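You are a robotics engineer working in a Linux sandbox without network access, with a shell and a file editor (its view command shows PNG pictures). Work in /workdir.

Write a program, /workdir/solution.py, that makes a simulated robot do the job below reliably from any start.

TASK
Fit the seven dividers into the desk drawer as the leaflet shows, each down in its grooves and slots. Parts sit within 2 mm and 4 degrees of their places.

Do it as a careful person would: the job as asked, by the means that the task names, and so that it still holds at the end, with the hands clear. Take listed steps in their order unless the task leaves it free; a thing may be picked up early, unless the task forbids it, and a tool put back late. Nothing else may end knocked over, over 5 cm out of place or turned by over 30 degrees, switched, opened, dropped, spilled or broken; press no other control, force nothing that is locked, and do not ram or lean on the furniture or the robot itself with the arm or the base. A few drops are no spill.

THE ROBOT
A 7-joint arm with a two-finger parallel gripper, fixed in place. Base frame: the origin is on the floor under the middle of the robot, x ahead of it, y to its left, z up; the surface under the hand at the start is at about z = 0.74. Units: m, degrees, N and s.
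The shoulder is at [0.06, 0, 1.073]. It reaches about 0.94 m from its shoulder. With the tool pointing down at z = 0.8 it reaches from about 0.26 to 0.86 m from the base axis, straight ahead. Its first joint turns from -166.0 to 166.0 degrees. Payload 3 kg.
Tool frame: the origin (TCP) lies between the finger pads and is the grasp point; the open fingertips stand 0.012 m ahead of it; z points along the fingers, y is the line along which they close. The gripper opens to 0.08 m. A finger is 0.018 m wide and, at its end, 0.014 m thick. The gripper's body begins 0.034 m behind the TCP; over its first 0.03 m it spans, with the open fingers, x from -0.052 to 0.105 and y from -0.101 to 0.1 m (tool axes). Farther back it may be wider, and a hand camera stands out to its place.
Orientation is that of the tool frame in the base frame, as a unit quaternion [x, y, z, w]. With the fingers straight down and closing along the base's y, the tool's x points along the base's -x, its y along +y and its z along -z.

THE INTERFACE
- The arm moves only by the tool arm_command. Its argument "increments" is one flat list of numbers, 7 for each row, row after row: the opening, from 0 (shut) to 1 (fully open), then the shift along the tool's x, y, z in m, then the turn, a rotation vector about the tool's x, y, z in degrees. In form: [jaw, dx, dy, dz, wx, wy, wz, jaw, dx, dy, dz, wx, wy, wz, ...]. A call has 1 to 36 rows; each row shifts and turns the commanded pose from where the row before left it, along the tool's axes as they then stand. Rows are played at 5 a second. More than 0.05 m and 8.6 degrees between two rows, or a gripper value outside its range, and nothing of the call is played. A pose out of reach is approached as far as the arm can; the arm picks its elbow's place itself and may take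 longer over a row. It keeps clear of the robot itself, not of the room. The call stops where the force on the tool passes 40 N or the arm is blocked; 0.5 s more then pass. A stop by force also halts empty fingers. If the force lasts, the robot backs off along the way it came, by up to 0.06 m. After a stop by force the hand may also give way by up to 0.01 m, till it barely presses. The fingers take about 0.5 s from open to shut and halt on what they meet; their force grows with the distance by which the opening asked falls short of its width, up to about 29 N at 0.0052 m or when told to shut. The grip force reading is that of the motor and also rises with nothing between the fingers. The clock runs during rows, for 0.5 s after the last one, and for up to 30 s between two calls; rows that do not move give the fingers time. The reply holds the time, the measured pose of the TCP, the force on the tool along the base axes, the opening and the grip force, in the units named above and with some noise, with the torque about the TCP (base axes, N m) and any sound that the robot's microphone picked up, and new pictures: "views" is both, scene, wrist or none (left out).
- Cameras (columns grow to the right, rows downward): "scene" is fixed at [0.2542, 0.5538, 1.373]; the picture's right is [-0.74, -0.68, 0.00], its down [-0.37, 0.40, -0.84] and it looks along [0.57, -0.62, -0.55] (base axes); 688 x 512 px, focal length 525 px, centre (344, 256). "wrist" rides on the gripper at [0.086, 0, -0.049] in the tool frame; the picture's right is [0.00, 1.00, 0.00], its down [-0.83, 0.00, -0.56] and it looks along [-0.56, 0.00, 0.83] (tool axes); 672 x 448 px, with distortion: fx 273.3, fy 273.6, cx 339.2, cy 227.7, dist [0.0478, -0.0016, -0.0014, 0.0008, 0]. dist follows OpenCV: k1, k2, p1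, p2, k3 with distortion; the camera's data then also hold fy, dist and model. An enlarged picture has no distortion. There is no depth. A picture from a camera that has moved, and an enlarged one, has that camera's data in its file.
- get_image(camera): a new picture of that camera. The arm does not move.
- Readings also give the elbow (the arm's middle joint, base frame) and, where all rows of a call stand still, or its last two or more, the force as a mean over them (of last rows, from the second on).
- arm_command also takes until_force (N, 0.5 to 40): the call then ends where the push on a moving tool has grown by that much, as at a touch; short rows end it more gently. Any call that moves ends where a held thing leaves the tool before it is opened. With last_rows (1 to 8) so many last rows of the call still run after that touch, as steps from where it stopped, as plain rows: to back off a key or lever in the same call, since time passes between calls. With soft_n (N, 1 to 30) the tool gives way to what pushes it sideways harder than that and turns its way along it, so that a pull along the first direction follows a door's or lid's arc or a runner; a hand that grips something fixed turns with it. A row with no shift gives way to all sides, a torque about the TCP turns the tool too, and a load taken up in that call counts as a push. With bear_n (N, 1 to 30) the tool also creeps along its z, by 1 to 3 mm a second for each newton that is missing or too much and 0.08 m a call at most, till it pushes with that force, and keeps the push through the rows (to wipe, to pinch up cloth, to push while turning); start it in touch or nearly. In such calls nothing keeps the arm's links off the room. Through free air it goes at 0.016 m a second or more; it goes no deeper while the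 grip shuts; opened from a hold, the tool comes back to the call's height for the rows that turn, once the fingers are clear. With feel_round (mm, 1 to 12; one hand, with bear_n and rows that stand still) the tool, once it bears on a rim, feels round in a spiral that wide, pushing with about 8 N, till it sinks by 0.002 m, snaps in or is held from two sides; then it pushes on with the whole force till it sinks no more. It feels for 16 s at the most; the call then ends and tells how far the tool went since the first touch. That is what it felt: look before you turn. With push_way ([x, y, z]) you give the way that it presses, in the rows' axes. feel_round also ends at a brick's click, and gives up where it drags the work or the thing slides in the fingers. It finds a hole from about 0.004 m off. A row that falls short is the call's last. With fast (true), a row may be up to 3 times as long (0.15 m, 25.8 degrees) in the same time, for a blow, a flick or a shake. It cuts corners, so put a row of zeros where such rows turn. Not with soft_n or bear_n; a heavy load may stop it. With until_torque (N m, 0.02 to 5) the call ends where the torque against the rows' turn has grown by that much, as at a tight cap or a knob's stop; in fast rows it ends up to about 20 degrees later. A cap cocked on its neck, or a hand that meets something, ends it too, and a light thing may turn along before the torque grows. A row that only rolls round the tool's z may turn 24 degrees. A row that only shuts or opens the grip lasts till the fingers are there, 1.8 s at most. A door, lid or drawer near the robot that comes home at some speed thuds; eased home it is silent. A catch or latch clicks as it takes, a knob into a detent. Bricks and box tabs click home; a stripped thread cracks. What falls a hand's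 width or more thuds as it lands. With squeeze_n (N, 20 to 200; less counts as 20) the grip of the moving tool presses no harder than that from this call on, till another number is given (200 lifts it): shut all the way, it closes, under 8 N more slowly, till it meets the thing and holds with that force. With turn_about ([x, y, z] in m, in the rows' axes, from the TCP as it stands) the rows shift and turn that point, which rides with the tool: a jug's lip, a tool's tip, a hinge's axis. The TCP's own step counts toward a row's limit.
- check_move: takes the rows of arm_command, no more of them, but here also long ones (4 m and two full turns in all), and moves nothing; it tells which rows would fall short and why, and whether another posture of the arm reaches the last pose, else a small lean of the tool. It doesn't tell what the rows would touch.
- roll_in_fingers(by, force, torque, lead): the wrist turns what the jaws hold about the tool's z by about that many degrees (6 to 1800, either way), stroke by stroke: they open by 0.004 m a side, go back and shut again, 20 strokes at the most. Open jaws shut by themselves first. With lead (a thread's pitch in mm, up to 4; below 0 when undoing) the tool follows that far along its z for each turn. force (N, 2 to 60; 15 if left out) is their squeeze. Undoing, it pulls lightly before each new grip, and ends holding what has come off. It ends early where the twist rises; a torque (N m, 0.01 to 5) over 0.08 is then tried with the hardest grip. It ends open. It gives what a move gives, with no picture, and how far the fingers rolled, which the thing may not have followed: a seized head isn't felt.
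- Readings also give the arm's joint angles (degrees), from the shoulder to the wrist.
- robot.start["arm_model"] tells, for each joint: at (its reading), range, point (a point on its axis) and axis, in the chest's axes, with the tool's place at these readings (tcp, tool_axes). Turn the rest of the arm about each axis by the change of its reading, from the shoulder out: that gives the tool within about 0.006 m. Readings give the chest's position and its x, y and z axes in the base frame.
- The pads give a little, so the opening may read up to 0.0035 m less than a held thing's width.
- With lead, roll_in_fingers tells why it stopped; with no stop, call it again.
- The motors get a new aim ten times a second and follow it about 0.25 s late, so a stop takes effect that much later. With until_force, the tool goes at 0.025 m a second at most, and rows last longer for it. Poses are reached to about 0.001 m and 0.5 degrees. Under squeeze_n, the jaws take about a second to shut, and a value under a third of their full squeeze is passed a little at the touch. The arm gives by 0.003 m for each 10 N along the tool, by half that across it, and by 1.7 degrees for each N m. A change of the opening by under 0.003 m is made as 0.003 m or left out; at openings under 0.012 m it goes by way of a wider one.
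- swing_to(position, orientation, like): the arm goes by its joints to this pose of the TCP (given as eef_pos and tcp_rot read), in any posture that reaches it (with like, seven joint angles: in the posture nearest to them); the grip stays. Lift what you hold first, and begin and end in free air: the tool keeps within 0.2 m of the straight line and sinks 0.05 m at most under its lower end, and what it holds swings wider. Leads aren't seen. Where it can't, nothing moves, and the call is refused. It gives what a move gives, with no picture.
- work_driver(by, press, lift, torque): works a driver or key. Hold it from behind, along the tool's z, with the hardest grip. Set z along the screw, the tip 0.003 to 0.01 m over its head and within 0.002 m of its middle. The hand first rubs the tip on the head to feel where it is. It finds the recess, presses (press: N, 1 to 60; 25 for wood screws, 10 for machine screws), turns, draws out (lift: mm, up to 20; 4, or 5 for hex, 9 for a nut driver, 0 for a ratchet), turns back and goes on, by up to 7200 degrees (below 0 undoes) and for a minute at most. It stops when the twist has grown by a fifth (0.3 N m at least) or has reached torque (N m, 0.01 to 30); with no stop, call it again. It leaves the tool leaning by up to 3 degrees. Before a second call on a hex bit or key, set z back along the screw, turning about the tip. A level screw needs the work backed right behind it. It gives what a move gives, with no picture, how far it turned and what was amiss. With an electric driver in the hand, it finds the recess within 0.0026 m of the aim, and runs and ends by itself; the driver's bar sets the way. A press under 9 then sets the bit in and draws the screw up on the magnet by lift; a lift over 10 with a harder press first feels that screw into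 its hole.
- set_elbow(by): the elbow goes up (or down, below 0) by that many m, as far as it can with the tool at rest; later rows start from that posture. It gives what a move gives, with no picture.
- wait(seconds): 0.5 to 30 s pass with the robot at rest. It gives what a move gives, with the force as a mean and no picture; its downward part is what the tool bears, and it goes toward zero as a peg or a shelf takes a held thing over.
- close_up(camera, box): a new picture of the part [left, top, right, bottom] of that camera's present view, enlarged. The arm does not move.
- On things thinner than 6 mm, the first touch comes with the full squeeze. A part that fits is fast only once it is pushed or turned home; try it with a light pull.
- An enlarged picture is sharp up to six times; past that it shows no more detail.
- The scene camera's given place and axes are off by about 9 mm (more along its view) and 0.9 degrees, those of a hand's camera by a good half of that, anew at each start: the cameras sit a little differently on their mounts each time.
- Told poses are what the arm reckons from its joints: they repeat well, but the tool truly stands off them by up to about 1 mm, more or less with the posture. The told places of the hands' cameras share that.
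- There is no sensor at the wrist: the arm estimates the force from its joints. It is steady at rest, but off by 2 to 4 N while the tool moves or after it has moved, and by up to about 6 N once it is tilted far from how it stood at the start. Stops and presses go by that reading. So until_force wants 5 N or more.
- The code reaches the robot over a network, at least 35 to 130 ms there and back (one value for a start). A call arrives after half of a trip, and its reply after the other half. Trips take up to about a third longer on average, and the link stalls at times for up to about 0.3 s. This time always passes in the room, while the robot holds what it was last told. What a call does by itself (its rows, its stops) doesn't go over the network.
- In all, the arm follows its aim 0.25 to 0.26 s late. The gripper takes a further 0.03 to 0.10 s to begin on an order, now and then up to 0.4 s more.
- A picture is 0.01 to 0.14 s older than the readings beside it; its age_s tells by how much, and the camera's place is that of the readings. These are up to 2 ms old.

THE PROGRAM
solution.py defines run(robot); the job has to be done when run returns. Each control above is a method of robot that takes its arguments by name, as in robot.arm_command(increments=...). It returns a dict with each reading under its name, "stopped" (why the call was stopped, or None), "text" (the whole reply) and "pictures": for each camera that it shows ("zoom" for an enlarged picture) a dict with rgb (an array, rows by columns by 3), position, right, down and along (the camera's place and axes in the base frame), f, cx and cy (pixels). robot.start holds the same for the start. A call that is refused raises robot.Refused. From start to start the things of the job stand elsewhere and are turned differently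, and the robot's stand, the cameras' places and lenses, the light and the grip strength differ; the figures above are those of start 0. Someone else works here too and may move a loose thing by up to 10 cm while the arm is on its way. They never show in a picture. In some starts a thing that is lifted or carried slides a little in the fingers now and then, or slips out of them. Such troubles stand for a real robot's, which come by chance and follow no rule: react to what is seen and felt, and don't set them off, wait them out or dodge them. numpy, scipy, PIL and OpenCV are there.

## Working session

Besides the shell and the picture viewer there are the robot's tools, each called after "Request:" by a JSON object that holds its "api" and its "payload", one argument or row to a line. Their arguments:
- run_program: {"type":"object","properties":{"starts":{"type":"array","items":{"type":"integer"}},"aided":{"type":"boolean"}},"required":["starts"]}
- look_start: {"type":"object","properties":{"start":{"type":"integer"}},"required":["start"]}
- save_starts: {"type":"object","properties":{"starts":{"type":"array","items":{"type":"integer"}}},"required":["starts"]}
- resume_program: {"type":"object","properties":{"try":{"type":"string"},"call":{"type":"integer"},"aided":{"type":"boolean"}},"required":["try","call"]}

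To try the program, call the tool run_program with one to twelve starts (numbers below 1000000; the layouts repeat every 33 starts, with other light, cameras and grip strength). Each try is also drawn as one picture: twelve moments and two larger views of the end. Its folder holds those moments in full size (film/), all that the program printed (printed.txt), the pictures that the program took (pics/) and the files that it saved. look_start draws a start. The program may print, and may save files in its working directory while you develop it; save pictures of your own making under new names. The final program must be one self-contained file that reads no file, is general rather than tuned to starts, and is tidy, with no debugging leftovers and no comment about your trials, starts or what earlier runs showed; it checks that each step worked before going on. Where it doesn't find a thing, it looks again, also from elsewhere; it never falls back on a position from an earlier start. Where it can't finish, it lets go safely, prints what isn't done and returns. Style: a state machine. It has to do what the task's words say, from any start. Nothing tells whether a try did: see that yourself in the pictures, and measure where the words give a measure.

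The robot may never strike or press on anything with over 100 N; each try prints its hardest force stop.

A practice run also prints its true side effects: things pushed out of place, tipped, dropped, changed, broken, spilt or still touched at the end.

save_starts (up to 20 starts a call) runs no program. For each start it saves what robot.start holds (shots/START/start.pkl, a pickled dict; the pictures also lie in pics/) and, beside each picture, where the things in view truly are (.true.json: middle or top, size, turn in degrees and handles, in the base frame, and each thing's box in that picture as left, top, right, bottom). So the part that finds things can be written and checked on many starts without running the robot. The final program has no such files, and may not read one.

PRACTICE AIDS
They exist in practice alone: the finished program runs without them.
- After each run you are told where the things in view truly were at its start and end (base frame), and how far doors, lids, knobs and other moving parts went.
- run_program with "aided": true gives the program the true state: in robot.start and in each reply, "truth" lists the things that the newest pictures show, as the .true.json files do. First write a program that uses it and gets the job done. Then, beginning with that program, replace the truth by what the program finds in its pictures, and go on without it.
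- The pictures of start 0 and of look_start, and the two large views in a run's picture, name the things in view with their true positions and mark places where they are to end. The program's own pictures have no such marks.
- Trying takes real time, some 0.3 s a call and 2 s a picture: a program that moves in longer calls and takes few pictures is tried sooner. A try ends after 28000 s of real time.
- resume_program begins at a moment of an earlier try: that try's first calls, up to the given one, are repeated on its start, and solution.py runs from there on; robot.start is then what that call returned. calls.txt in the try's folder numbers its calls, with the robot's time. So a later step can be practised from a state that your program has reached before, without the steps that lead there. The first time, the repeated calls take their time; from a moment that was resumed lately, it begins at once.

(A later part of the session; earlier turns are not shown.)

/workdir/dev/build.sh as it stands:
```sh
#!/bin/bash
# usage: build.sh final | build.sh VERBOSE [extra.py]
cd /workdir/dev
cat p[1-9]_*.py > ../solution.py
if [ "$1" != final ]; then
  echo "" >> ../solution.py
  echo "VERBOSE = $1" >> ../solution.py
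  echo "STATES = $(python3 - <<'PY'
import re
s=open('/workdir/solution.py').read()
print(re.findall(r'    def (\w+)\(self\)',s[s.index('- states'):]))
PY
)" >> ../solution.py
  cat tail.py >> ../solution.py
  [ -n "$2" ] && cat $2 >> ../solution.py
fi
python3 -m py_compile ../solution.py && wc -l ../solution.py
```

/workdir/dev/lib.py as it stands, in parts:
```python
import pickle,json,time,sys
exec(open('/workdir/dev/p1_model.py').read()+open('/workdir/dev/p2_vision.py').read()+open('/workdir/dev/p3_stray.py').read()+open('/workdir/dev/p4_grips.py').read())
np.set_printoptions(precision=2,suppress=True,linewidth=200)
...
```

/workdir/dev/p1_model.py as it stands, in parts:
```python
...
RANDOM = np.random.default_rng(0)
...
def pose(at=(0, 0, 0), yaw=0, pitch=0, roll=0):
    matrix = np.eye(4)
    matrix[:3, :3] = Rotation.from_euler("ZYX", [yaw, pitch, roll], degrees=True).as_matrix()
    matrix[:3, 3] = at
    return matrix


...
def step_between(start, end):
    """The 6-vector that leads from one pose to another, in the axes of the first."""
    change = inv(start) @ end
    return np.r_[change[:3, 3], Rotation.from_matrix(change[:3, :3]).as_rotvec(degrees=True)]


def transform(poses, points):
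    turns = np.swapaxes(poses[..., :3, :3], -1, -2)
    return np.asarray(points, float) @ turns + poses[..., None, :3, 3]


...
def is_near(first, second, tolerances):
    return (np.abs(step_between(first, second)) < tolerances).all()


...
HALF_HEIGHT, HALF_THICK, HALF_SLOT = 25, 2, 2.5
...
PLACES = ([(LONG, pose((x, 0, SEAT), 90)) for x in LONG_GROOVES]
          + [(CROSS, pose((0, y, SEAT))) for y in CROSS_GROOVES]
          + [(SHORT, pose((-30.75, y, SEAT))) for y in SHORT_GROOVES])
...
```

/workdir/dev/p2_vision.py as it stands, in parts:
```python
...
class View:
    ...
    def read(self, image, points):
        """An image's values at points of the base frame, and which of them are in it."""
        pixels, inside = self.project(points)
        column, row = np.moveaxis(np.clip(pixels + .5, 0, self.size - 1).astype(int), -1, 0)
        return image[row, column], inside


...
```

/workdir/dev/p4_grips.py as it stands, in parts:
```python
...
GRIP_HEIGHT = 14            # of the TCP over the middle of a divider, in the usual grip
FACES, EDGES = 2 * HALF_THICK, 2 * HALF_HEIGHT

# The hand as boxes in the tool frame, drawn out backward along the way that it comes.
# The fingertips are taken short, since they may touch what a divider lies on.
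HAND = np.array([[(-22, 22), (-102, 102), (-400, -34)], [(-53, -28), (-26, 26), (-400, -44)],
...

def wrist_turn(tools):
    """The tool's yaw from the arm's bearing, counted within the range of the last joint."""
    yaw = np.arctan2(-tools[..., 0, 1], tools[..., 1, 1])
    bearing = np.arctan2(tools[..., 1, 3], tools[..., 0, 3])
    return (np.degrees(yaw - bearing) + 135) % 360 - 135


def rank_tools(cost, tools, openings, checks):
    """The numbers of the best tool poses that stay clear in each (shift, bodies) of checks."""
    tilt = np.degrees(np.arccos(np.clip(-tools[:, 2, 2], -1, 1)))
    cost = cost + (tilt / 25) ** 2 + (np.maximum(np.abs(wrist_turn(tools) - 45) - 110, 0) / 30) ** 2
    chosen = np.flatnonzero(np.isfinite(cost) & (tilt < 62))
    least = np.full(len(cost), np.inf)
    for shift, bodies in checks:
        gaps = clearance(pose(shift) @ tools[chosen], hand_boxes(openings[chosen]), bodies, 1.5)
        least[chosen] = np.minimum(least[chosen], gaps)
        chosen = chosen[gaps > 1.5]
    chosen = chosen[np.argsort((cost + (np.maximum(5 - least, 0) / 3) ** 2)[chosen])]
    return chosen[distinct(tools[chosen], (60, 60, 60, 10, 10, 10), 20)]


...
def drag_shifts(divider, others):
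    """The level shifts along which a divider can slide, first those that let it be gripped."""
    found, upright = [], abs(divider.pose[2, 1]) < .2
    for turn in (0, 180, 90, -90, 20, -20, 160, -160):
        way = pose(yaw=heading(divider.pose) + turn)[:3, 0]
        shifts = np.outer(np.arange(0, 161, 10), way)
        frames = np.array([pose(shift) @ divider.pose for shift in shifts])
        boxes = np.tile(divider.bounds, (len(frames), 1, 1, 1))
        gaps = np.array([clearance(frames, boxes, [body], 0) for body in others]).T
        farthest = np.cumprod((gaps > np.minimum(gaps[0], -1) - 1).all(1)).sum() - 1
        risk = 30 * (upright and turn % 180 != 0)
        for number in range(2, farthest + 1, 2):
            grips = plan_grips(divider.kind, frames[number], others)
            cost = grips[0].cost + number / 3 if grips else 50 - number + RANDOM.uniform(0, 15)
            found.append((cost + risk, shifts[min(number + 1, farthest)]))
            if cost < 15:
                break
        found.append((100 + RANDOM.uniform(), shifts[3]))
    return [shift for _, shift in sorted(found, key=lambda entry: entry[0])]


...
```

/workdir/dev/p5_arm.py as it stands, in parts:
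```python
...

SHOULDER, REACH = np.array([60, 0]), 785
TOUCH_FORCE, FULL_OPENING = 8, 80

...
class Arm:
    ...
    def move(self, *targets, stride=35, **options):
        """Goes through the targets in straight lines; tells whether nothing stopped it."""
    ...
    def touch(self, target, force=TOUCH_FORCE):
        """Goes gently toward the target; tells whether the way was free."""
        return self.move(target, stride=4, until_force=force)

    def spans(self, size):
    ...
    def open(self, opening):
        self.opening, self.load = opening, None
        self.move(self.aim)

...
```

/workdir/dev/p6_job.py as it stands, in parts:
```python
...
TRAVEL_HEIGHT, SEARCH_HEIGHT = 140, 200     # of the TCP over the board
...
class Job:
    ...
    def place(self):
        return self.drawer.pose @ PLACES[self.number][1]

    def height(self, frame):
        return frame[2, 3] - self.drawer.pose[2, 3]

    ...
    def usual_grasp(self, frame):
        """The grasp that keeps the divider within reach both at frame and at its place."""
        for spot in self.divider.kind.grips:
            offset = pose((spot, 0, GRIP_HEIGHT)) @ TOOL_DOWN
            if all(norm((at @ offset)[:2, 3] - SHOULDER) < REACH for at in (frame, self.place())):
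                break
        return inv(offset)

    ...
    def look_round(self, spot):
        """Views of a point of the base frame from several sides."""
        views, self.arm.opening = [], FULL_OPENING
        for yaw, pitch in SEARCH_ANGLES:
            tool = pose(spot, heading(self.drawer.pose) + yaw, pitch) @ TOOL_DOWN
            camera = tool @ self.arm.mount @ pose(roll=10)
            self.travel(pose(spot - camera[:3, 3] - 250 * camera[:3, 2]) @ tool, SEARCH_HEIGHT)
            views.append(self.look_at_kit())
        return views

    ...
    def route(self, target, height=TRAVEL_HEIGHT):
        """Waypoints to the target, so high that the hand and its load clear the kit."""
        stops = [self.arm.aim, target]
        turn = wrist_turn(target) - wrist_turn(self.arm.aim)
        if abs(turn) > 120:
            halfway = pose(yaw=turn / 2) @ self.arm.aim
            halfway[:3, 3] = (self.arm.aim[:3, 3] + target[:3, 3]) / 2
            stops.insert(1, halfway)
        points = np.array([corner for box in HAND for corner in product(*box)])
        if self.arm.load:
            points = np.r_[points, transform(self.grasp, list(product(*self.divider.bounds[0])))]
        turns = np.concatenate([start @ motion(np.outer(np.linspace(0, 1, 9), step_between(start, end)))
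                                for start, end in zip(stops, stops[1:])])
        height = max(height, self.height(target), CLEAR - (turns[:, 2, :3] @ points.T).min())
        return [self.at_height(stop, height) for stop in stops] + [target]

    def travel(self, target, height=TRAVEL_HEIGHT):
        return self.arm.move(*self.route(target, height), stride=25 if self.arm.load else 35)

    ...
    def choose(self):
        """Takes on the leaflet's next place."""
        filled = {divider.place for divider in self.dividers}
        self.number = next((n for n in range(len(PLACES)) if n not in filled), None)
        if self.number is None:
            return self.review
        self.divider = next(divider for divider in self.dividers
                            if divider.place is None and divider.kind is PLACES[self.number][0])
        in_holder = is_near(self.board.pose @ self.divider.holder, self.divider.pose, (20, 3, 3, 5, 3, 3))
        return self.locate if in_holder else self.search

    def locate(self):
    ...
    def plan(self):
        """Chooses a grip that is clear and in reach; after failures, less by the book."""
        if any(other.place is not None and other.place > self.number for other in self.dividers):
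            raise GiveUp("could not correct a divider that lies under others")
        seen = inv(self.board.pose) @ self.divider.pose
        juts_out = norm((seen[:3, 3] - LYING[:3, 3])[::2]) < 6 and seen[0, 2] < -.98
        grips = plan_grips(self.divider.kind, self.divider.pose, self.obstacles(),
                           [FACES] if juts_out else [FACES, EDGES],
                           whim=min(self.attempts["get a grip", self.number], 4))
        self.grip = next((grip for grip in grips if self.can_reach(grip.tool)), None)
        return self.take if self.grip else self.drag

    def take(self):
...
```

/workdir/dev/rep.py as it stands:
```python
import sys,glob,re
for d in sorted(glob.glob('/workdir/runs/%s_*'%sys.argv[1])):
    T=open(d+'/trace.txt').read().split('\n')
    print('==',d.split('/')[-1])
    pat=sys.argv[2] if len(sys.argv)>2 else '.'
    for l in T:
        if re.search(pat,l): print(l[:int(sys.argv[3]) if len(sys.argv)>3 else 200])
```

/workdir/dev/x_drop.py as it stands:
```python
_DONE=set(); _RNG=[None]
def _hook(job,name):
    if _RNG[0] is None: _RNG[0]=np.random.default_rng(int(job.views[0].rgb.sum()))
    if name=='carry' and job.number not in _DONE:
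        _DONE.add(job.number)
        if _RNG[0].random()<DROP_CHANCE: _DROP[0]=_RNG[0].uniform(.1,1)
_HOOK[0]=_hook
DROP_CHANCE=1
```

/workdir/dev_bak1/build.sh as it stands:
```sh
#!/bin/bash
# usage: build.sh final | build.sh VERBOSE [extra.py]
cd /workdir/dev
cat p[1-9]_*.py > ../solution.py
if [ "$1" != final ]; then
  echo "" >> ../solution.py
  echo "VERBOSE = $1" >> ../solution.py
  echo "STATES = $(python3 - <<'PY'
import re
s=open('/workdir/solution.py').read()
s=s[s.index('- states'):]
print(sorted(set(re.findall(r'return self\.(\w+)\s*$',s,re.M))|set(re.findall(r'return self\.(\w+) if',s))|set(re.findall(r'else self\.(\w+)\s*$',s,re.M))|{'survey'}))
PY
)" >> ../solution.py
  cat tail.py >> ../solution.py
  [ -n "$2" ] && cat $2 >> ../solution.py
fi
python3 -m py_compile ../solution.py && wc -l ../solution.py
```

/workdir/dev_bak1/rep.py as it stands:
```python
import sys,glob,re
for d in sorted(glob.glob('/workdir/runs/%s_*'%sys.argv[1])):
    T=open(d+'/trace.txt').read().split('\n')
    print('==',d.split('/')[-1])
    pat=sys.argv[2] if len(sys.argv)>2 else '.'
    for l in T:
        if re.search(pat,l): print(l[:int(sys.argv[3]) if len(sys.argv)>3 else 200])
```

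```bash
cd /workdir/dev; python3 - <<'E'
s=open('p6_job.py').read()
s=s.replace('''        self.divider = next(divider for divider in self.dividers
                            if divider.place is None and divider.kind is PLACES[self.number][0])
        in_holder = is_near(self.board.pose @ self.divider.holder, self.divider.pose, (20, 3, 3, 5, 3, 3))
        return self.locate if in_holder else self.search
''','''        self.divider = self.candidates()[0]
        return self.locate if self.in_holder(self.divider) else self.search
''')
s=s.replace('''    def height(self, frame):''','''    def candidates(self):
        """The dividers that could fill the present place."""
        return [divider for divider in self.dividers
                if divider.place is None and divider.kind is PLACES[self.number][0]]

    def in_holder(self, divider):
        return is_near(self.board.pose @ divider.holder, divider.pose, (20, 3, 3, 5, 3, 3))

    def height(self, frame):''')
s=s.replace('''        return self.take if self.grip else self.drag
''','''        if self.grip:
            return self.take
        twins = [other for other in self.candidates()
                 if other is not self.divider and self.in_holder(other)]
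        if twins and abs(seen[1, 3]) > 175:
            # It lies beside the drawer; there is more room round it once its twin is gone.
            self.divider = twins[0]
            return self.locate
        return self.drag
''')
open('p6_job.py','w').write(s)
E
./build.sh 0 x_drop.py
```

```text
1445 ../solution.py
```

Request:
{"api": "run_program", "payload": {
  "starts": [11,16,4],
  "aided": true
}}

```text
start 11: the program ran to its end; ended at 970 s after 543 calls; force stops 0; side effects: none; picture: runs/017_start11/film.png
truly, at the start (base frame, m): long divider middle [0.354, 0.658, 0.78], turned 45.0 degrees; long divider middle [0.322, 0.689, 0.78], turned 45.0 degrees; cross divider middle [0.29, 0.721, 0.78], turned 45.0 degrees; cross divider middle [0.258, 0.753, 0.78], turned 45.0 degrees; short divider middle [0.679, 0.332, 0.78], turned 45.0 degrees; short divider middle [0.714, 0.297, 0.78], turned 45.0 degrees; short divider middle [0.75, 0.261, 0.78], turned 45.0 degrees; grooved desk drawer middle [0.507, 0.493, 0.792], turned -45.0 degrees
truly, at the end (base frame, m): long divider middle [0.544, 0.53, 0.786], turned 135.0 degrees; long divider middle [0.495, 0.48, 0.786], turned 135.0 degrees; cross divider middle [0.484, 0.54, 0.786], turned -135.0 degrees; cross divider middle [0.555, 0.469, 0.786], turned -135.0 degrees; short divider middle [0.427, 0.554, 0.786], turned 45.0 degrees; short divider middle [0.497, 0.483, 0.786], turned 45.0 degrees; short divider middle [0.771, 0.234, 0.766], turned 39.0 degrees; seat cover middle [0.905, 0.1, 0.798], its own corners [[0.897, -0.074, 0.799], [1.075, 0.099, 0.799], [0.914, 0.265, 0.799], [0.738, 0.095, 0.799]], 100% lying open; stool seat board middle [0.905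, 0.099, 0.789], turned 45.0 degrees; oak moulding middle [1.068, 0.375, 0.8], turned 45.0 degrees; trimmed panel middle [1.11, 0.332, 0.788], turned 45.0 degrees; cordless stapler middle [1.074, -0.115, 0.807], turned 48.0 degrees; grooved desk drawer middle [0.507, 0.492, 0.792], turned -45.0 degrees; divider kit board middle [0.513, 0.498, 0.756], turned -45.0 degrees
truly, parts that move: first panel cam turns from 0 (shut) to 170 (open) degrees: -0 at the start, -0 to -0 on the way, -0 at the end; island right top drawer slides from 0 (shut) to 351 (open) mm: 0 at the start, 0 to 0 on the way, 0 at the end; glue gun switch turns from 0 (shut) to 50 (open) degrees: 0 at the start, 0 to 0 on the way, 0 at the end
Stopped: could not get a grip | Not in place: 7 (short)

start 16: the program ran to its end; ended at 517 s after 221 calls; force stops 0; side effects: none; picture: runs/017_start16/film.png
truly, at the start (base frame, m): long divider middle [0.665, 0.315, 0.78], turned 0.0 degrees; long divider middle [0.665, 0.36, 0.78], turned 0.0 degrees; cross divider middle [0.665, 0.405, 0.78], turned 0.0 degrees; cross divider middle [0.665, 0.45, 0.78], turned 0.0 degrees; short divider middle [0.665, -0.145, 0.78], turned 0.0 degrees; short divider middle [0.665, -0.195, 0.78], turned 0.0 degrees; short divider middle [0.665, -0.245, 0.78], turned 0.0 degrees; grooved desk drawer middle [0.658, 0.09, 0.792], turned -90.0 degrees; divider kit board middle [0.665, 0.09, 0.756], turned -90.0 degrees
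truly, at the end (base frame, m): long divider middle [0.836, 0.275, 0.758], turned -1.0 degrees; long divider middle [0.71, 0.088, 0.786], turned 90.0 degrees; cross divider middle [0.665, 0.405, 0.78], turned 0.0 degrees; cross divider middle [0.665, 0.45, 0.78], turned 0.0 degrees; short divider middle [0.665, -0.145, 0.78], turned 0.0 degrees; short divider middle [0.665, -0.195, 0.78], turned 0.0 degrees; short divider middle [0.665, -0.245, 0.78], turned 0.0 degrees; seat cover middle [0.662, -0.469, 0.798], its own corners [[0.532, -0.586, 0.799], [0.78, -0.591, 0.799], [0.787, -0.359, 0.799], [0.539, -0.354, 0.799]], 100% lying open; stool seat board middle [0.66, -0.47, 0.789], turned 0.0 degrees; cordless stapler middle [0.628, -0.74, 0.807], turned 3.0 degrees; cordless stapler trigger middle [0.63, -0.721, 0.807], slid to -0.0 (shut 0.0, open 0.007); oak moulding middle [0.97, -0.39, 0.8], turned 0.0 degrees; trimmed panel middle [0.97, -0.45, 0.788], turned 0.0 degrees
truly, parts that move: first panel cam turns from 0 (shut) to 170 (open) degrees: -0 at the start, -0 to -0 on the way, -0 at the end; island right top drawer slides from 0 (shut) to 351 (open) mm: 0 at the start, 0 to 0 on the way, 0 at the end; first runner screw slides from 0 (shut) to 10 (open) mm: 0 at the start, 0 to 0 on the way, 0 at the end; second panel cam turns from 0 (shut) to 170 (open) degrees: -0 at the start, -0 to -0 on the way, -0 at the end; cordless stapler trigger slides from 0 (shut) to 7 (open) mm: -0 at the start, -0 to -0 on the way, -0 at the end
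Stopped: could not find the divider | Not in place: 2 (long), 3 (cross), 4 (cross), 5 (short), 6 (short), 7 (short)

start 4: the program ran to its end; ended at 939 s after 512 calls; force stops 0; side effects: none; picture: runs/017_start4/film.png
truly, at the start (base frame, m): long divider middle [0.715, 0.165, 0.78], turned 0.0 degrees; long divider middle [0.715, 0.21, 0.78], turned 0.0 degrees; cross divider middle [0.715, 0.255, 0.78], turned 0.0 degrees; cross divider middle [0.715, 0.3, 0.78], turned 0.0 degrees; short divider middle [0.715, -0.295, 0.78], turned 0.0 degrees; short divider middle [0.715, -0.345, 0.78], turned 0.0 degrees; short divider middle [0.715, -0.395, 0.78], turned 0.0 degrees
truly, at the end (base frame, m): long divider middle [0.759, -0.061, 0.786], turned 90.0 degrees; long divider middle [0.689, -0.061, 0.786], turned 90.0 degrees; cross divider middle [0.724, -0.111, 0.786], turned -180.0 degrees; cross divider middle [0.724, -0.011, 0.786], turned 0.0 degrees; short divider middle [0.692, 0.039, 0.786], turned 0.0 degrees; short divider middle [0.693, -0.161, 0.786], turned 0.0 degrees; short divider middle [0.693, -0.062, 0.786], turned 0.0 degrees; grooved desk drawer middle [0.706, -0.061, 0.792], turned -90.0 degrees; divider kit board middle [0.715, -0.06, 0.756], turned -90.0 degrees; divider leaflet middle [1.035, -0.063, 0.873], turned -85.0 degrees; trolley kit board middle [0.72, -0.04, 0.56], turned -90.0 degrees
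truly, parts that move: first panel cam turns from 0 (shut) to 170 (open) degrees: -0 at the start, -0 to -0 on the way, -0 at the end; island right top drawer slides from 0 (shut) to 351 (open) mm: 0 at the start, 0 to 0 on the way, 0 at the end
```

```bash
cd /workdir/dev; python3 rep.py 017 '^(scan|plan|take|drag|lift|lay|regrip|press|review|Stop|.*SLIPPED|   !.*(force|block))' 170 | grep -v "thud\|induced" | cut -c1-170 | head -150
```

```text
== 017_start11
carry[0] 20-20 SLIPPED
   ! 27 t: 48.5 | contact_force: [-1.7, 3.3, -0.7] | width: 0.0797 | out of reach, approached as far as the arm can: row 10 (row 10: the arm is stretched; short by 0.004 
scan[0] 25-30 > plan at [-10.1 225.5  25.3] ypr [0.1 0.1 0.3] err [ 0.1 -0.4  0.1] tilt 0
plan[0] 31-31 > take cost 0.0 open 20 size 4 tilt 0 turn -17 tool [-13.   0.  14.   0.  -0.   0.] lean 0
take[0] 32-38 > lift w 4.1 tool [-13.   0.  14.   0.  -0.   0.]
lift[0] 39-41 > carry w 4.1 tool [-12.7  -0.8  14.4   0.    0.1   0.2]
   ! 54 t: 94.9 | contact_force: [-2.0, 1.2, 1.6] | width: 0.0041 | stopped in row 15: the force on the tool changed by as much as was asked; the commanded pose now lies 
carry[1] 68-68 SLIPPED
scan[1] 73-78 > plan at [-29.7  27.5  61.5] ypr [ 77.2 -11.8   2.4] err [-0.  -0.5  0.4] tilt 12
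plan[1] 79-79 > take cost 0.0 open 20 size 4 tilt 12 turn 77 tool [-13.   0.  14.   0.  -0.   0.] lean 0
take[1] 80-86 > lift w 4.1 tool [-13.   0.  14.   0.  -0.   0.]
lift[1] 87-89 > carry w 4.1 tool [-12.3  -0.9  13.6   0.    0.4   0.1]
carry[2] 124-124 SLIPPED
scan[2] 129-134 > plan at [ -5.3 114.2  60. ] ypr [-2.6  2.3 90.2] err [ 0.1  0.1 -0.2] tilt 90
plan[2] 135-135 > take cost 8.2 open 64 size 50 tilt 9 turn -12 tool [-54.   6.   0. -82.  -0.   0.] lean 8
take[2] 136-142 > lift w 48.7 tool [-54.   6.   0. -82.  -0.   0.]
lift[2] 143-145 > lay w 48.7 tool [-52.7   6.5   1.  -82.1  -0.8   0.9]
lay[2] 146-150 > let_go 
scan[2] 155-160 > plan at [-129.2   34.6   75.9] ypr [-90.2   0.1  90.4] err [-0.6 -0.7 -0.2] tilt 90
plan[2] 161-161 > take cost 5.9 open 36 size 4 tilt 55 turn 93 tool [-62.   0.  14.   0.  -0.   0.] lean 35
take[2] 162-168 > lift w 4.1 tool [-61.6   0.   14.    0.   -0.    0. ]
lift[2] 169-171 > carry w 4.1 tool [-61.6   0.   14.    0.   -0.    0. ]
carry[3] 194-194 SLIPPED
scan[3] 199-204 > plan at [ -5.3 185.4  25.1] ypr [-179.8    0.1   -0. ] err [-0.2  0.5 -0.1] tilt 0
plan[3] 205-204 > drag 
   ! 207 t: 389.1 | contact_force: [-2.0, 0.6, 1.6] | width: 0.0 | stopped in row 12: the force on the tool changed by as much as was asked; the commanded pose now lies o
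drag[3] 205-209 > search at [-75.3 185.1  25.1] ypr [-179.8    0.1   -0. ] hand at [-73.4 182.9  91.9] ypr [99.6 -1.6  3. ] cpu 6
scan[3] 212-217 > plan at [-73.3 203.4  13.5] ypr [-176.5   -0.1   64.4] err [-0.1  1.2  1.4] tilt 65
plan[3] 218-218 > take cost 7.3 open 23 size 4 tilt 29 turn 166 tool [-49.   0.  22.   0.  -0.   0.] lean 35
take[3] 219-226 > lift w 3.4 tool [-49.2   0.   22.    0.   -0.    0. ]
lift[3] 227-229 > regrip w 3.4 tool [-49.6  -0.9  21.9  -0.   -2.9   0.2]
   ! 234 t: 451.9 | contact_force: [0.1, -0.4, 1.1] | width: 0.0034 | stopped in row 11: the force on the tool changed by as much as was asked; the commanded pose now lie
regrip[3] 230-237 > lift w 4.1 tool [-54.   0.  14.   0.  -0.   0.]
lift[3] 238-240 > carry w 4.1 tool [-54.   0.  14.   0.  -0.   0.]
carry[4] 263-263 SLIPPED
scan[4] 268-273 > plan at [-26.   14.3  81.5] ypr [-0.3 -0.1 -0.1] err [-0.1  0.7  0.3] tilt 0
plan[4] 274-274 > take cost 0.1 open 20 size 4 tilt 0 turn -1 tool [-35.   0.  14.   0.  -0.   0.] lean 0
take[4] 275-281 > lift w 4.1 tool [-35.   0.  14.   0.  -0.   0.]
lift[4] 282-284 > carry w 4.1 tool [-34.4  -0.8  14.3   0.    1.    0.1]
   ! 293 t: 547.2 | contact_force: [-1.3, 1.7, 1.7] | width: 0.0041 | stopped in row 15: the force on the tool changed by as much as was asked; the commanded pose now lie
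carry[5] 307-307 SLIPPED
scan[5] 312-317 > plan at [-27.6  -9.9  82.7] ypr [ 1.8  2.5 -3.5] err [-0.1  0.5  0.6] tilt 4
plan[5] 318-318 > take cost 0.1 open 20 size 4 tilt 4 turn 4 tool [-35.   0.  14.   0.  -0.   0.] lean 0
take[5] 319-325 > lift w 4.1 tool [-35.   0.  14.   0.  -0.   0.]
lift[5] 326-328 > carry w 4.1 tool [-34.6  -0.9  14.1   0.   -0.1   0. ]
carry[6] 351-351 SLIPPED
   ! 358 t: 653.0 | contact_force: [0.2, 1.0, 1.1] | width: 0.0799 | out of reach, approached as far as the arm can: row 10 (row 10: the arm is stretched; short by 0.005 
scan[6] 356-361 > plan at [ -13.3 -370.    12.7] ypr [ -6.    0.  111.8] err [ 0.1 -0.6  1.5] tilt 112
plan[6] 362-364 > take cost 7.3 open 64 size 50 tilt 14 turn 22 tool [  0.   6.   0. -98.  -0.   0.] lean 8
   ! 368 t: 668.9 | contact_force: [0.4, -0.6, -0.3] | width: 0.0641 | stopped in row 2: the force on the tool changed by as much as was asked; the commanded pose now lie
take[6] 365-368 > let_go w 64.1 tool [  0.   6.   0. -98.  -0.   0.]
   ! 375 t: 683.4 | contact_force: [0.7, 0.7, -1.6] | width: 0.0799 | out of reach, approached as far as the arm can: row 9 (row 9: the arm is stretched; short by 0.005 m
scan[6] 373-378 > plan at [ -13.4 -370.2   12.3] ypr [ -6.    0.2 112.2] err [ 0.2 -0.7  1.2] tilt 112
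plan[6] 379-381 > take cost 7.8 open 64 size 50 tilt 26 turn 20 tool [ 68.   6.   0. -89. -12.  12.] lean 0
   ! 385 t: 697.7 | contact_force: [-3.7, -0.6, 5.2] | width: 0.0634 | stopped in row 2: the force on the tool changed by as much as was asked; the commanded pose now lie
take[6] 382-385 > let_go w 63.4 tool [ 67.8   6.    0.  -89.4 -11.8  11.8]
   ! 392 t: 713.1 | contact_force: [-1.6, -0.9, 0.0] | width: 0.0797 | out of reach, approached as far as the arm can: row 9 (row 9: the arm is stretched; short by 0.005 
scan[6] 390-395 > plan at [ -13.4 -370.4   12.6] ypr [ -5.9   0.2 112.2] err [ 0.3 -0.9  1.4] tilt 112
plan[6] 396-398 > take cost 7.8 open 64 size 50 tilt 26 turn 21 tool [ 68.   6.   0. -89. -12.  12.] lean 0
   ! 402 t: 727.7 | contact_force: [-1.9, 0.7, 5.4] | width: 0.0631 | stopped in row 2: the force on the tool changed by as much as was asked; the commanded pose now lies
take[6] 399-402 > let_go w 63.1 tool [ 67.8   6.    0.  -89.4 -11.8  11.8]
   ! 409 t: 743.1 | contact_force: [-0.4, 0.6, -0.7] | width: 0.0797 | out of reach, approached as far as the arm can: row 9 (row 9: the arm is stretched; short by 0.004 
scan[6] 407-412 > plan at [ -13.5 -370.    12.2] ypr [ -5.9   0.1 112. ] err [-0.  -0.6  1. ] tilt 112
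plan[6] 413-415 > take cost 8.5 open 64 size 50 tilt 20 turn 18 tool [ 68.   3.   0. -97. -13.  11.] lean 8
   ! 419 t: 757.9 | contact_force: [-0.9, -1.1, 1.1] | width: 0.0634 | stopped in row 3: the force on the tool changed by as much as was asked; the commanded pose now lie
take[6] 416-419 > let_go w 63.4 tool [ 67.8   2.5   0.  -97.4 -12.8  11.1]
   ! 426 t: 772.5 | contact_force: [-0.2, 0.0, -0.3] | width: 0.0799 | out of reach, approached as far as the arm can: row 9 (row 9: the arm is stretched; short by 0.004 
scan[6] 424-429 > plan at [ -13.5 -370.1   12. ] ypr [ -5.9   0.2 112. ] err [ 0.1 -0.8  0.8] tilt 112
plan[6] 430-432 > take cost 8.5 open 64 size 50 tilt 20 turn 18 tool [ 68.   3.   0. -97. -13.  11.] lean 8
   ! 436 t: 787.6 | contact_force: [-2.6, -1.4, 4.6] | width: 0.0636 | stopped in row 2: the force on the tool changed by as much as was asked; the commanded pose now lie
take[6] 433-436 > let_go w 63.6 tool [ 67.8   2.5   0.  -97.4 -12.8  11.1]
   ! 443 t: 802.4 | contact_force: [-1.3, 0.6, 0.6] | width: 0.0799 | out of reach, approached as far as the arm can: row 9 (row 9: the arm is stretched; short by 0.005 m
scan[6] 441-446 > plan at [ -13.6 -370.2   12. ] ypr [ -5.9   0.1 112.2] err [ 0.  -0.9  0.9] tilt 112
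plan[6] 447-448 > take cost 8.5 open 64 size 50 tilt 20 turn 18 tool [ 68.   3.   0. -97. -13.  11.] lean 8
   ! 452 t: 816.8 | contact_force: [-2.6, 0.4, 4.3] | width: 0.0634 | stopped in row 2: the force on the tool changed by as much as was asked; the commanded pose now lies
take[6] 449-452 > let_go w 63.4 tool [ 67.8   2.5   0.  -97.4 -12.8  11.1]
   ! 459 t: 831.0 | contact_force: [-2.8, 0.3, 0.4] | width: 0.0794 | out of reach, approached as far as the arm can: row 9 (row 9: the arm is stretched; short by 0.004 m
scan[6] 457-462 > plan at [ -13.8 -370.2   12. ] ypr [ -6.    0.  112.2] err [-0.1 -1.   0.8] tilt 112
plan[6] 463-465 > take cost 8.5 open 64 size 50 tilt 20 turn 18 tool [ 68.   3.   0. -97. -13.  11.] lean 8
   ! 469 t: 845.3 | contact_force: [-0.3, -0.3, 1.5] | width: 0.0634 | stopped in row 2: the force on the tool changed by as much as was asked; the commanded pose now lie
take[6] 466-469 > let_go w 63.4 tool [ 67.8   2.5   0.  -97.4 -12.8  11.1]
   ! 476 t: 859.8 | contact_force: [-0.9, 1.0, 0.5] | width: 0.0799 | out of reach, approached as far as the arm can: row 9 (row 9: the arm is stretched; short by 0.004 m
scan[6] 474-479 > plan at [ -13.8 -370.3   11.9] ypr [ -6.    0.1 111.9] err [-0.  -1.1  0.7] tilt 112
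plan[6] 480-482 > take cost 7.8 open 64 size 50 tilt 26 turn 20 tool [ 68.   6.   0. -89. -12.  12.] lean 0
   ! 486 t: 874.6 | contact_force: [-3.0, -0.1, 3.6] | width: 0.0636 | stopped in row 2: the force on the tool changed by as much as was asked; the commanded pose now lie
take[6] 483-486 > let_go w 63.6 tool [ 67.8   6.    0.  -89.4 -11.8  11.8]
   ! 493 t: 889.4 | contact_force: [-0.9, 0.3, -0.1] | width: 0.0797 | out of reach, approached as far as the arm can: row 9 (row 9: the arm is stretched; short by 0.004 
scan[6] 491-496 > plan at [ -13.8 -370.2   11.8] ypr [ -5.9   0.2 111.7] err [-0.1 -1.   0.6] tilt 112
plan[6] 497-498 > take cost 7.8 open 64 size 50 tilt 26 turn 21 tool [ 68.   6.   0. -89. -12.  12.] lean 0
   ! 502 t: 904.5 | contact_force: [-1.8, 1.8, 4.8] | width: 0.0629 | stopped in row 2: the force on the tool changed by as much as was asked; the commanded pose now lies
take[6] 499-502 > let_go w 62.9 tool [ 67.8   6.    0.  -89.4 -11.8  11.8]
   ! 509 t: 919.8 | contact_force: [1.3, -0.9, 0.7] | width: 0.0794 | out of reach, approached as far as the arm can: row 9 (row 9: the arm is stretched; short by 0.004 m
scan[6] 507-512 > plan at [ -13.8 -370.1   11.9] ypr [ -5.9   0.2 112.1] err [-0.1 -1.   0.8] tilt 112
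plan[6] 513-515 > take cost 8.1 open 64 size 50 tilt 26 turn 21 tool [ 54.  10.   0. -89. -12.  12.] lean 0
   ! 519 t: 935.0 | contact_force: [-0.6, 0.9, 3.6] | width: 0.0629 | stopped in row 2: the force on the tool changed by as much as was asked; the commanded pose now lies
take[6] 516-519 > let_go w 62.9 tool [ 54.2   9.5   0.  -89.4 -11.8  11.8]
   ! 526 t: 949.4 | contact_force: [-1.1, -0.4, -0.7] | width: 0.0799 | out of reach, approached as far as the arm can: row 9 (row 9: the arm is stretched; short by 0.004
scan[6] 524-529 > plan at [ -13.9 -370.2   12.3] ypr [ -5.9   0.2 112.3] err [-0.1 -1.1  1.1] tilt 112
plan[6] 530-534 > take cost 8.5 open 64 size 50 tilt 20 turn 18 tool [ 68.   3.   0. -97. -13.  11.] lean 8
   ! 538 t: 964.9 | contact_force: [-1.5, -1.4, 3.3] | width: 0.0636 | stopped in row 3: the force on the tool changed by as much as was asked; the commanded pose now lie
Stopped: could not get a grip
== 017_start16
carry[0] 20-20 SLIPPED
scan[0] 25-30 > plan at [ 39.  193.9   7.2] ypr [177.9  -0.1 -78. ] err [1.6 0.  0.5] tilt 78
plan[0] 31-30 > locate 
scan[1] 57-62 > plan at [ 38.8 193.9   7.1] ypr [-2.1 -0.1 76.9] err [1.3 0.  0.4] tilt 78
plan[1] 63-62 > drag 
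   ! 65 t: 120.2 | contact_force: [-3.1, -0.7, 2.6] | width: 0.0 | stopped in row 12: the force on the tool changed by as much as was asked; the commanded pose now lies o
drag[1] 63-67 > search at [  8.8 195.    7.1] ypr [-2.1 -0.1 76.9] hand at [ 23.3 204.5  48.2] ypr [122.8  13.7  10.7] cpu 0
scan[1] 70-75 > plan at [ 38.  193.    7.2] ypr [-1.5  0.2 77.3] err [1.5 0.1 0.5] tilt 78
plan[1] 76-75 > drag 
   ! 78 t: 156.2 | contact_force: [-3.3, 0.0, 1.9] | width: 0.0 | stopped in row 13: the force on the tool changed by as much as was asked; the commanded pose now lies on
drag[1] 76-80 > search at [  8.  193.7   7.2] ypr [-1.5  0.2 77.3] hand at [  2.4 202.8  46.8] ypr [87.1 11.7  1.6] cpu 0
scan[1] 83-88 > plan at [ 37.8 192.3   7.1] ypr [179.1  -0.2 -77.3] err [1.3 0.4 0.4] tilt 78
plan[1] 89-88 > drag 
   ! 91 t: 191.3 | contact_force: [-1.4, 0.0, 1.4] | width: 0.0 | stopped in row 12: the force on the tool changed by as much as was asked; the commanded pose now lies on
drag[1] 89-93 > search at [  9.5 182.4   7.1] ypr [179.1  -0.2 -77.3] hand at [ -5.8 201.   48.9] ypr [108.4  10.1  10.3] cpu 0
scan[1] 96-101 > plan at [ 37.5 191.    7.2] ypr [-179.9   -0.2  -77.2] err [2.1 0.2 0.5] tilt 78
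plan[1] 102-101 > drag 
   ! 104 t: 227.6 | contact_force: [-2.9, 1.3, 1.2] | width: 0.0 | stopped in row 11: the force on the tool changed by as much as was asked; the commanded pose now lies o
drag[1] 102-106 > search at [ 67.5 191.1   7.2] ypr [-179.9   -0.2  -77.2] hand at [ 74.5 203.1  49.5] ypr [98.4  6.  10.4] cpu 0
   ! 111 t: 242.8 | contact_force: [-1.7, 0.0, 0.2] | width: 0.08 | out of reach, approached as far as the arm can: row 9 (row 9: the arm is stretched; short by 0.005 m a
scan[1] 109-114 > plan at [ 52.3 191.5   7.7] ypr [180.    0.4 -76. ] err [0.8 0.6 1. ] tilt 78
plan[1] 115-114 > drag 
   ! 117 t: 262.1 | contact_force: [-3.6, 1.3, 1.9] | width: 0.0 | stopped in row 13: the force on the tool changed by as much as was asked; the commanded pose now lies o
drag[1] 115-119 > search at [ 82.3 191.5   7.7] ypr [180.    0.4 -76. ] hand at [ 71.8 199.9  48.9] ypr [83.3 12.6 -4.4] cpu 0
   ! 124 t: 276.6 | contact_force: [-3.3, 0.6, 0.7] | width: 0.08 | out of reach, approached as far as the arm can: row 7 (row 7: the arm is stretched; short by 0.003 m a
scan[1] 122-127 > plan at [ 79.5 191.5   7.9] ypr [180.   -0.  -77.1] err [1.  0.5 1.2] tilt 78
plan[1] 128-127 > drag 
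   ! 130 t: 298.4 | contact_force: [-1.6, 0.3, 1.6] | width: 0.0 | stopped in row 13: the force on the tool changed by as much as was asked; the commanded pose now lies o
drag[1] 128-132 > search at [109.5 191.4   7.9] ypr [180.   -0.  -77.1] hand at [ 84.7 199.2  48. ] ypr [85.4 11.7 -2. ] cpu 1
   ! 137 t: 312.6 | contact_force: [-0.5, 1.1, 0.8] | width: 0.08 | out of reach, approached as far as the arm can: row 5 (row 5: the arm is stretched; short by 0.004 m a
scan[1] 135-140 > plan at [105.8 191.4   7.8] ypr [-179.9    0.3  -78. ] err [0.3 0.3 1.1] tilt 78
plan[1] 141-141 > drag 
   ! 144 t: 334.0 | contact_force: [-3.1, -1.0, 2.3] | width: 0.0 | stopped in row 12: the force on the tool changed by as much as was asked; the commanded pose now lies 
drag[1] 142-146 > search at [135.8 191.4   7.8] ypr [-179.9    0.3  -78. ] hand at [110.7 198.2  49.5] ypr [96.1  5.4 -4.6] cpu 1
   ! 151 t: 347.8 | contact_force: [-2.2, 0.5, 0.9] | width: 0.08 | out of reach, approached as far as the arm can: row 3 (row 3: the arm is stretched; short by 0.005 m a
scan[1] 149-154 > plan at [135.3 190.7   5.3] ypr [179.2  -6.2 -87.5] err [0.8 0.5 0.6] tilt 88
plan[1] 155-155 > drag 
   ! 158 t: 369.1 | contact_force: [-1.7, -0.3, 2.3] | width: 0.0 | stopped in row 12: the force on the tool changed by as much as was asked; the commanded pose now lies 
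drag[1] 156-160 > search at [163.3 180.    5.3] ypr [179.2  -6.2 -87.5] hand at [111.6 187.4  52.2] ypr [ 60.2  11.8 -14.6] cpu 0
   ! 163 t: 380.3 | contact_force: [-1.1, 0.2, -0.5] | width: 0.08 | out of reach, approached as far as the arm can: row 11 (row 11: the arm is stretched; short by 0.016 
   ! 165 t: 381.4 | contact_force: [-0.7, -0.5, -1.6] | width: 0.08 | out of reach, approached as far as the arm can: row 2 (row 2: the arm is stretched; short by 0.007 m
   ! 167 t: 383.1 | contact_force: [-1.1, -0.5, 0.5] | width: 0.08 | out of reach, approached as far as the arm can: row 5 (row 5: the arm is stretched; short by 0.004 m 
scan[1] 163-168 > scan 
scan[1] 169-174 > scan 
scan[1] 175-180 > scan 
scan[1] 181-186 > scan 
scan[1] 187-192 > scan 
```

```bash
cd /workdir/dev; grep -h "induced" ../runs/017_start16/trace.txt | cut -c1-100,200-420 | head -2; python3 - <<'E'
s=open('p4_grips.py').read()
s=s.replace('''FACES, EDGES = 2 * HALF_THICK, 2 * HALF_HEIGHT
''','''FACES, EDGES = 2 * HALF_THICK, 2 * HALF_HEIGHT
SHOULDER, WRIST = np.array([60, 0, 1073]), (0, 0, -210)
REACH = 788                 # of the wrist from the shoulder, with a margin
''')
s=s.replace('''def wrist_turn(tools):
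    """The tool's yaw from the arm's bearing, counted within the range of the last joint."""
    yaw = np.arctan2(-tools[..., 0, 1], tools[..., 1, 1])
    bearing = np.arctan2(tools[..., 1, 3], tools[..., 0, 3])
    return (np.degrees(yaw - bearing) + 135) % 360 - 135
''','''def outreach(tools):
    """How far the wrist is from the shoulder."""
    return norm(transform(tools, [WRIST])[..., 0, :] - SHOULDER, axis=-1)


def bearing(frames):
    return np.degrees(np.arctan2(frames[..., 1, 3], frames[..., 0, 3]))


def wrist_turn(tools):
    """The tool's yaw from the arm's bearing, counted within the range of the last joint."""
    yaw = np.degrees(np.arctan2(-tools[..., 0, 1], tools[..., 1, 1]))
    return (yaw - bearing(tools) + 135) % 360 - 135
''')
s=s.replace("np.isfinite(cost) & (tilt < 62))","np.isfinite(cost) & (tilt < 62) & (outreach(tools) < REACH + 25))")
s=s.replace("found.append((100 + RANDOM.uniform(), shifts[3]))","found.append((100 + RANDOM.uniform(0, 40) + norm(frames[3, :2, 3]), shifts[3]))")
open('p4_grips.py','w').write(s)

s=open('p5_arm.py').read()
s=s.replace("SHOULDER, REACH = np.array([60, 0]), 785\n","")
s=s.replace('''        """Goes gently toward the target; tells whether the way was free."""
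        return self.move(target, stride=4, until_force=force)
''','''        """Goes gently toward the target; tells whether the way was free. The force reading
        drifts in motion, so a touch counts only if it comes again at the same spot."""
        for extra in (0, 3, 6, 9):
            before = self.tool
            if self.move(target, stride=4, until_force=force + extra):
                return True
            if extra and norm(step_between(before, self.tool)[:3]) < 2:
                break
        return False
''')
open('p5_arm.py','w').write(s)

s=open('p6_job.py').read()
s=s.replace("if all(norm((at @ offset)[:2, 3] - SHOULDER) < REACH for at in (frame, self.place())):","if all(outreach(at @ offset) < REACH for at in (frame, self.place())):")
s=s.replace('''            self.travel(pose(spot - camera[:3, 3] - 250 * camera[:3, 2]) @ tool, SEARCH_HEIGHT)
''','''            tool = pose(spot - camera[:3, 3] - 250 * camera[:3, 2]) @ tool
            tool[:2, 3] *= 1 - max(outreach(tool) - REACH + 20, 0) / norm(tool[:2, 3])
            self.travel(tool, SEARCH_HEIGHT)
''')
s=s.replace('''        stops = [self.arm.aim, target]
        turn = wrist_turn(target) - wrist_turn(self.arm.aim)
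        if abs(turn) > 120:
            halfway = pose(yaw=turn / 2) @ self.arm.aim
            halfway[:3, 3] = (self.arm.aim[:3, 3] + target[:3, 3]) / 2
            stops.insert(1, halfway)
''','''        stops = [self.arm.aim, target]
        turn = np.diff([bearing(stop) + wrist_turn(stop) for stop in stops])[0]
        if abs(turn) > 45:
            # Half the turn is made on the spot, which settles the way round that it goes.
            stops.insert(1, pose(yaw=turn / 2) @ self.arm.aim)
            stops[1][:3, 3] = self.arm.aim[:3, 3]
''')
open('p6_job.py','w').write(s)
E
grep -n "SHOULDER\|REACH" p*.py; ./build.sh 0 x_drop.py
```

```text
   ! 20 t: 34.6 | contact_force: [-1.3, 0.6, 0.5] | width: 0.0 | induced drop at row 7
p4_grips.py:7:SHOULDER, WRIST = np.array([60, 0, 1073]), (0, 0, -210)
p4_grips.py:8:REACH = 788                 # of the wrist from the shoulder, with a margin
p4_grips.py:51:    return norm(transform(tools, [WRIST])[..., 0, :] - SHOULDER, axis=-1)
p4_grips.py:68:    chosen = np.flatnonzero(np.isfinite(cost) & (tilt < 62) & (outreach(tools) < REACH + 25))
p6_job.py:95:            if all(outreach(at @ offset) < REACH for at in (frame, self.place())):
p6_job.py:130:            tool[:2, 3] *= 1 - max(outreach(tool) - REACH + 20, 0) / norm(tool[:2, 3])
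1463 ../solution.py
```

Request:
{"api": "run_program", "payload": {
  "starts": [16,1,6,9,10],
  "aided": true
}}

```text
start 16: the program ran to its end; ended at 723 s after 421 calls; force stops 1, the hardest at 44 N; side effects: none; picture: runs/018_start16/film.png
truly, at the start (base frame, m): long divider middle [0.665, 0.315, 0.78], turned 0.0 degrees; long divider middle [0.665, 0.36, 0.78], turned 0.0 degrees; cross divider middle [0.665, 0.405, 0.78], turned 0.0 degrees; cross divider middle [0.665, 0.45, 0.78], turned 0.0 degrees; short divider middle [0.665, -0.145, 0.78], turned 0.0 degrees; short divider middle [0.665, -0.195, 0.78], turned 0.0 degrees; short divider middle [0.665, -0.245, 0.78], turned 0.0 degrees; grooved desk drawer middle [0.658, 0.09, 0.792], turned -90.0 degrees; divider kit board middle [0.665, 0.09, 0.756], turned -90.0 degrees
truly, at the end (base frame, m): long divider middle [0.711, 0.09, 0.786], turned -90.0 degrees; long divider middle [0.641, 0.091, 0.786], turned -90.0 degrees; cross divider middle [0.675, 0.141, 0.786], turned -180.0 degrees; cross divider middle [0.675, 0.041, 0.786], turned 0.0 degrees; short divider middle [0.644, 0.191, 0.786], turned 0.0 degrees; short divider middle [0.645, 0.091, 0.786], turned 0.0 degrees; short divider middle [0.645, -0.01, 0.786], turned 0.0 degrees; grooved desk drawer middle [0.658, 0.091, 0.792], turned -90.0 degrees; divider kit board middle [0.665, 0.09, 0.756], turned -90.0 degrees; divider leaflet middle [0.994, 0.041, 0.873], turned -88.0 degrees
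truly, parts that move: first panel cam turns from 0 (shut) to 170 (open) degrees: -0 at the start, -0 to -0 on the way, -0 at the end; island right top drawer slides from 0 (shut) to 351 (open) mm: 0 at the start, 0 to 0 on the way, 0 at the end

start 1: the program ran to its end; ended at 760 s after 416 calls; force stops 0; side effects: none; picture: runs/018_start1/film.png
truly, at the start (base frame, m): long divider middle [0.283, 0.728, 0.78], turned 45.0 degrees; long divider middle [0.251, 0.76, 0.78], turned 45.0 degrees; cross divider middle [0.219, 0.792, 0.78], turned 45.0 degrees; cross divider middle [0.188, 0.824, 0.78], turned 45.0 degrees; short divider middle [0.608, 0.403, 0.78], turned 45.0 degrees; short divider middle [0.644, 0.368, 0.78], turned 45.0 degrees; short divider middle [0.679, 0.332, 0.78], turned 45.0 degrees; grooved desk drawer middle [0.437, 0.564, 0.792], turned -45.0 degrees; divider kit board middle [0.442, 0.569, 0.756], turned -45.0 degrees
truly, at the end (base frame, m): long divider middle [0.474, 0.602, 0.786], turned -45.0 degrees; long divider middle [0.425, 0.552, 0.786], turned -45.0 degrees; cross divider middle [0.413, 0.612, 0.786], turned 45.0 degrees; cross divider middle [0.485, 0.542, 0.786], turned 45.0 degrees; short divider middle [0.356, 0.626, 0.786], turned 46.0 degrees; short divider middle [0.427, 0.556, 0.786], turned 45.0 degrees; short divider middle [0.498, 0.485, 0.786], turned 45.0 degrees; grooved desk drawer middle [0.437, 0.565, 0.792], turned -45.0 degrees; divider kit board middle [0.442, 0.569, 0.756], turned -45.0 degrees; divider leaflet middle [0.639, 0.803, 0.873], turned -42.0 degrees
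truly, parts that move: first panel cam turns from 0 (shut) to 170 (open) degrees: -0 at the start, -0 to -0 on the way, -0 at the end; island right top drawer slides from 0 (shut) to 351 (open) mm: 0 at the start, 0 to 0 on the way, 0 at the end

start 6: the program ran to its end; ended at 864 s after 487 calls; force stops 0; side effects: none; picture: runs/018_start6/film.png
truly, at the start (base frame, m): long divider middle [0.665, 0.215, 0.78], turned 0.0 degrees; long divider middle [0.665, 0.26, 0.78], turned 0.0 degrees; cross divider middle [0.665, 0.305, 0.78], turned 0.0 degrees; cross divider middle [0.665, 0.35, 0.78], turned 0.0 degrees; short divider middle [0.665, -0.245, 0.78], turned 0.0 degrees; short divider middle [0.665, -0.295, 0.78], turned 0.0 degrees; short divider middle [0.665, -0.345, 0.78], turned 0.0 degrees; grooved desk drawer middle [0.658, -0.01, 0.792], turned -90.0 degrees; divider kit board middle [0.665, -0.01, 0.756], turned -90.0 degrees
truly, at the end (base frame, m): long divider middle [0.709, -0.01, 0.786], turned 90.0 degrees; long divider middle [0.639, -0.009, 0.786], turned 90.0 degrees; cross divider middle [0.674, 0.041, 0.786], turned 0.0 degrees; cross divider middle [0.673, -0.059, 0.786], turned 0.0 degrees; short divider middle [0.643, 0.09, 0.786], turned 0.0 degrees; short divider middle [0.643, -0.009, 0.786], turned 0.0 degrees; short divider middle [0.643, -0.109, 0.786], turned 0.0 degrees; grooved desk drawer middle [0.656, -0.009, 0.792], turned -90.0 degrees; divider kit board middle [0.665, -0.01, 0.756], turned -90.0 degrees; divider leaflet middle [0.98, -0.049, 0.873], turned -81.0 degrees
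truly, parts that move: first panel cam turns from 0 (shut) to 170 (open) degrees: -0 at the start, -0 to -0 on the way, -0 at the end; second panel cam turns from 0 (shut) to 170 (open) degrees: -0 at the start, -0 to -0 on the way, -0 at the end

start 9: the program ran to its end; ended at 823 s after 447 calls; force stops 0; side effects: none; picture: runs/018_start9/film.png
truly, at the start (base frame, m): long divider middle [0.665, 0.215, 0.78], turned 0.0 degrees; long divider middle [0.665, 0.26, 0.78], turned 0.0 degrees; cross divider middle [0.665, 0.305, 0.78], turned 0.0 degrees; cross divider middle [0.665, 0.35, 0.78], turned 0.0 degrees; short divider middle [0.665, -0.245, 0.78], turned 0.0 degrees; short divider middle [0.665, -0.295, 0.78], turned 0.0 degrees; short divider middle [0.665, -0.345, 0.78], turned 0.0 degrees; grooved desk drawer middle [0.658, -0.01, 0.792], turned -90.0 degrees; divider kit board middle [0.665, -0.01, 0.756], turned -90.0 degrees
truly, at the end (base frame, m): long divider middle [0.711, -0.009, 0.786], turned -90.0 degrees; long divider middle [0.641, -0.009, 0.786], turned 90.0 degrees; cross divider middle [0.676, 0.041, 0.786], turned 0.0 degrees; cross divider middle [0.677, -0.059, 0.786], turned 0.0 degrees; short divider middle [0.645, 0.091, 0.786], turned 0.0 degrees; short divider middle [0.646, -0.009, 0.786], turned 0.0 degrees; short divider middle [0.684, -0.174, 0.788], turned 1.0 degrees; grooved desk drawer middle [0.658, -0.009, 0.792], turned -90.0 degrees; divider kit board middle [0.665, -0.01, 0.756], turned -90.0 degrees; divider leaflet middle [0.985, 0.04, 0.873], turned -101.0 degrees
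truly, parts that move: first panel cam turns from 0 (shut) to 170 (open) degrees: -0 at the start, -0 to -0 on the way, -0 at the end; island right top drawer slides from 0 (shut) to 351 (open) mm: 0 at the start, 0 to 0 on the way, 0 at the end
Stopped: could not get at the divider | Not in place: 7 (short)

start 10: the program ran to its end; ended at 743 s after 373 calls; force stops 0; side effects: none; picture: runs/018_start10/film.png
truly, at the start (base frame, m): long divider middle [0.665, 0.165, 0.78], turned 0.0 degrees; long divider middle [0.665, 0.21, 0.78], turned 0.0 degrees; cross divider middle [0.665, 0.255, 0.78], turned 0.0 degrees; cross divider middle [0.665, 0.3, 0.78], turned 0.0 degrees; short divider middle [0.665, -0.295, 0.78], turned 0.0 degrees; short divider middle [0.665, -0.345, 0.78], turned 0.0 degrees; short divider middle [0.665, -0.395, 0.78], turned 0.0 degrees; grooved desk drawer middle [0.658, -0.06, 0.792], turned -90.0 degrees
truly, at the end (base frame, m): long divider middle [0.71, -0.059, 0.786], turned -90.0 degrees; long divider middle [0.64, -0.06, 0.786], turned -90.0 degrees; cross divider middle [0.686, 0.133, 0.762], turned -1.0 degrees; cross divider middle [0.675, -0.01, 0.786], turned 0.0 degrees; short divider middle [0.665, -0.295, 0.78], turned 0.0 degrees; short divider middle [0.665, -0.345, 0.78], turned 0.0 degrees; short divider middle [0.665, -0.395, 0.78], turned 0.0 degrees; grooved desk drawer middle [0.658, -0.06, 0.792], turned -90.0 degrees; divider kit board middle [0.665, -0.06, 0.756], turned -90.0 degrees; divider leaflet middle [0.992, -0.085, 0.873], turned -89.0 degrees
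truly, parts that move: first panel cam turns from 0 (shut) to 170 (open) degrees: -0 at the start, -0 to -0 on the way, -0 at the end; second panel cam turns from 0 (shut) to 170 (open) degrees: -0 at the start, -0 to -0 on the way, -0 at the end
Stopped: could not get the divider free | Not in place: 4 (cross), 5 (short), 6 (short), 7 (short)
```

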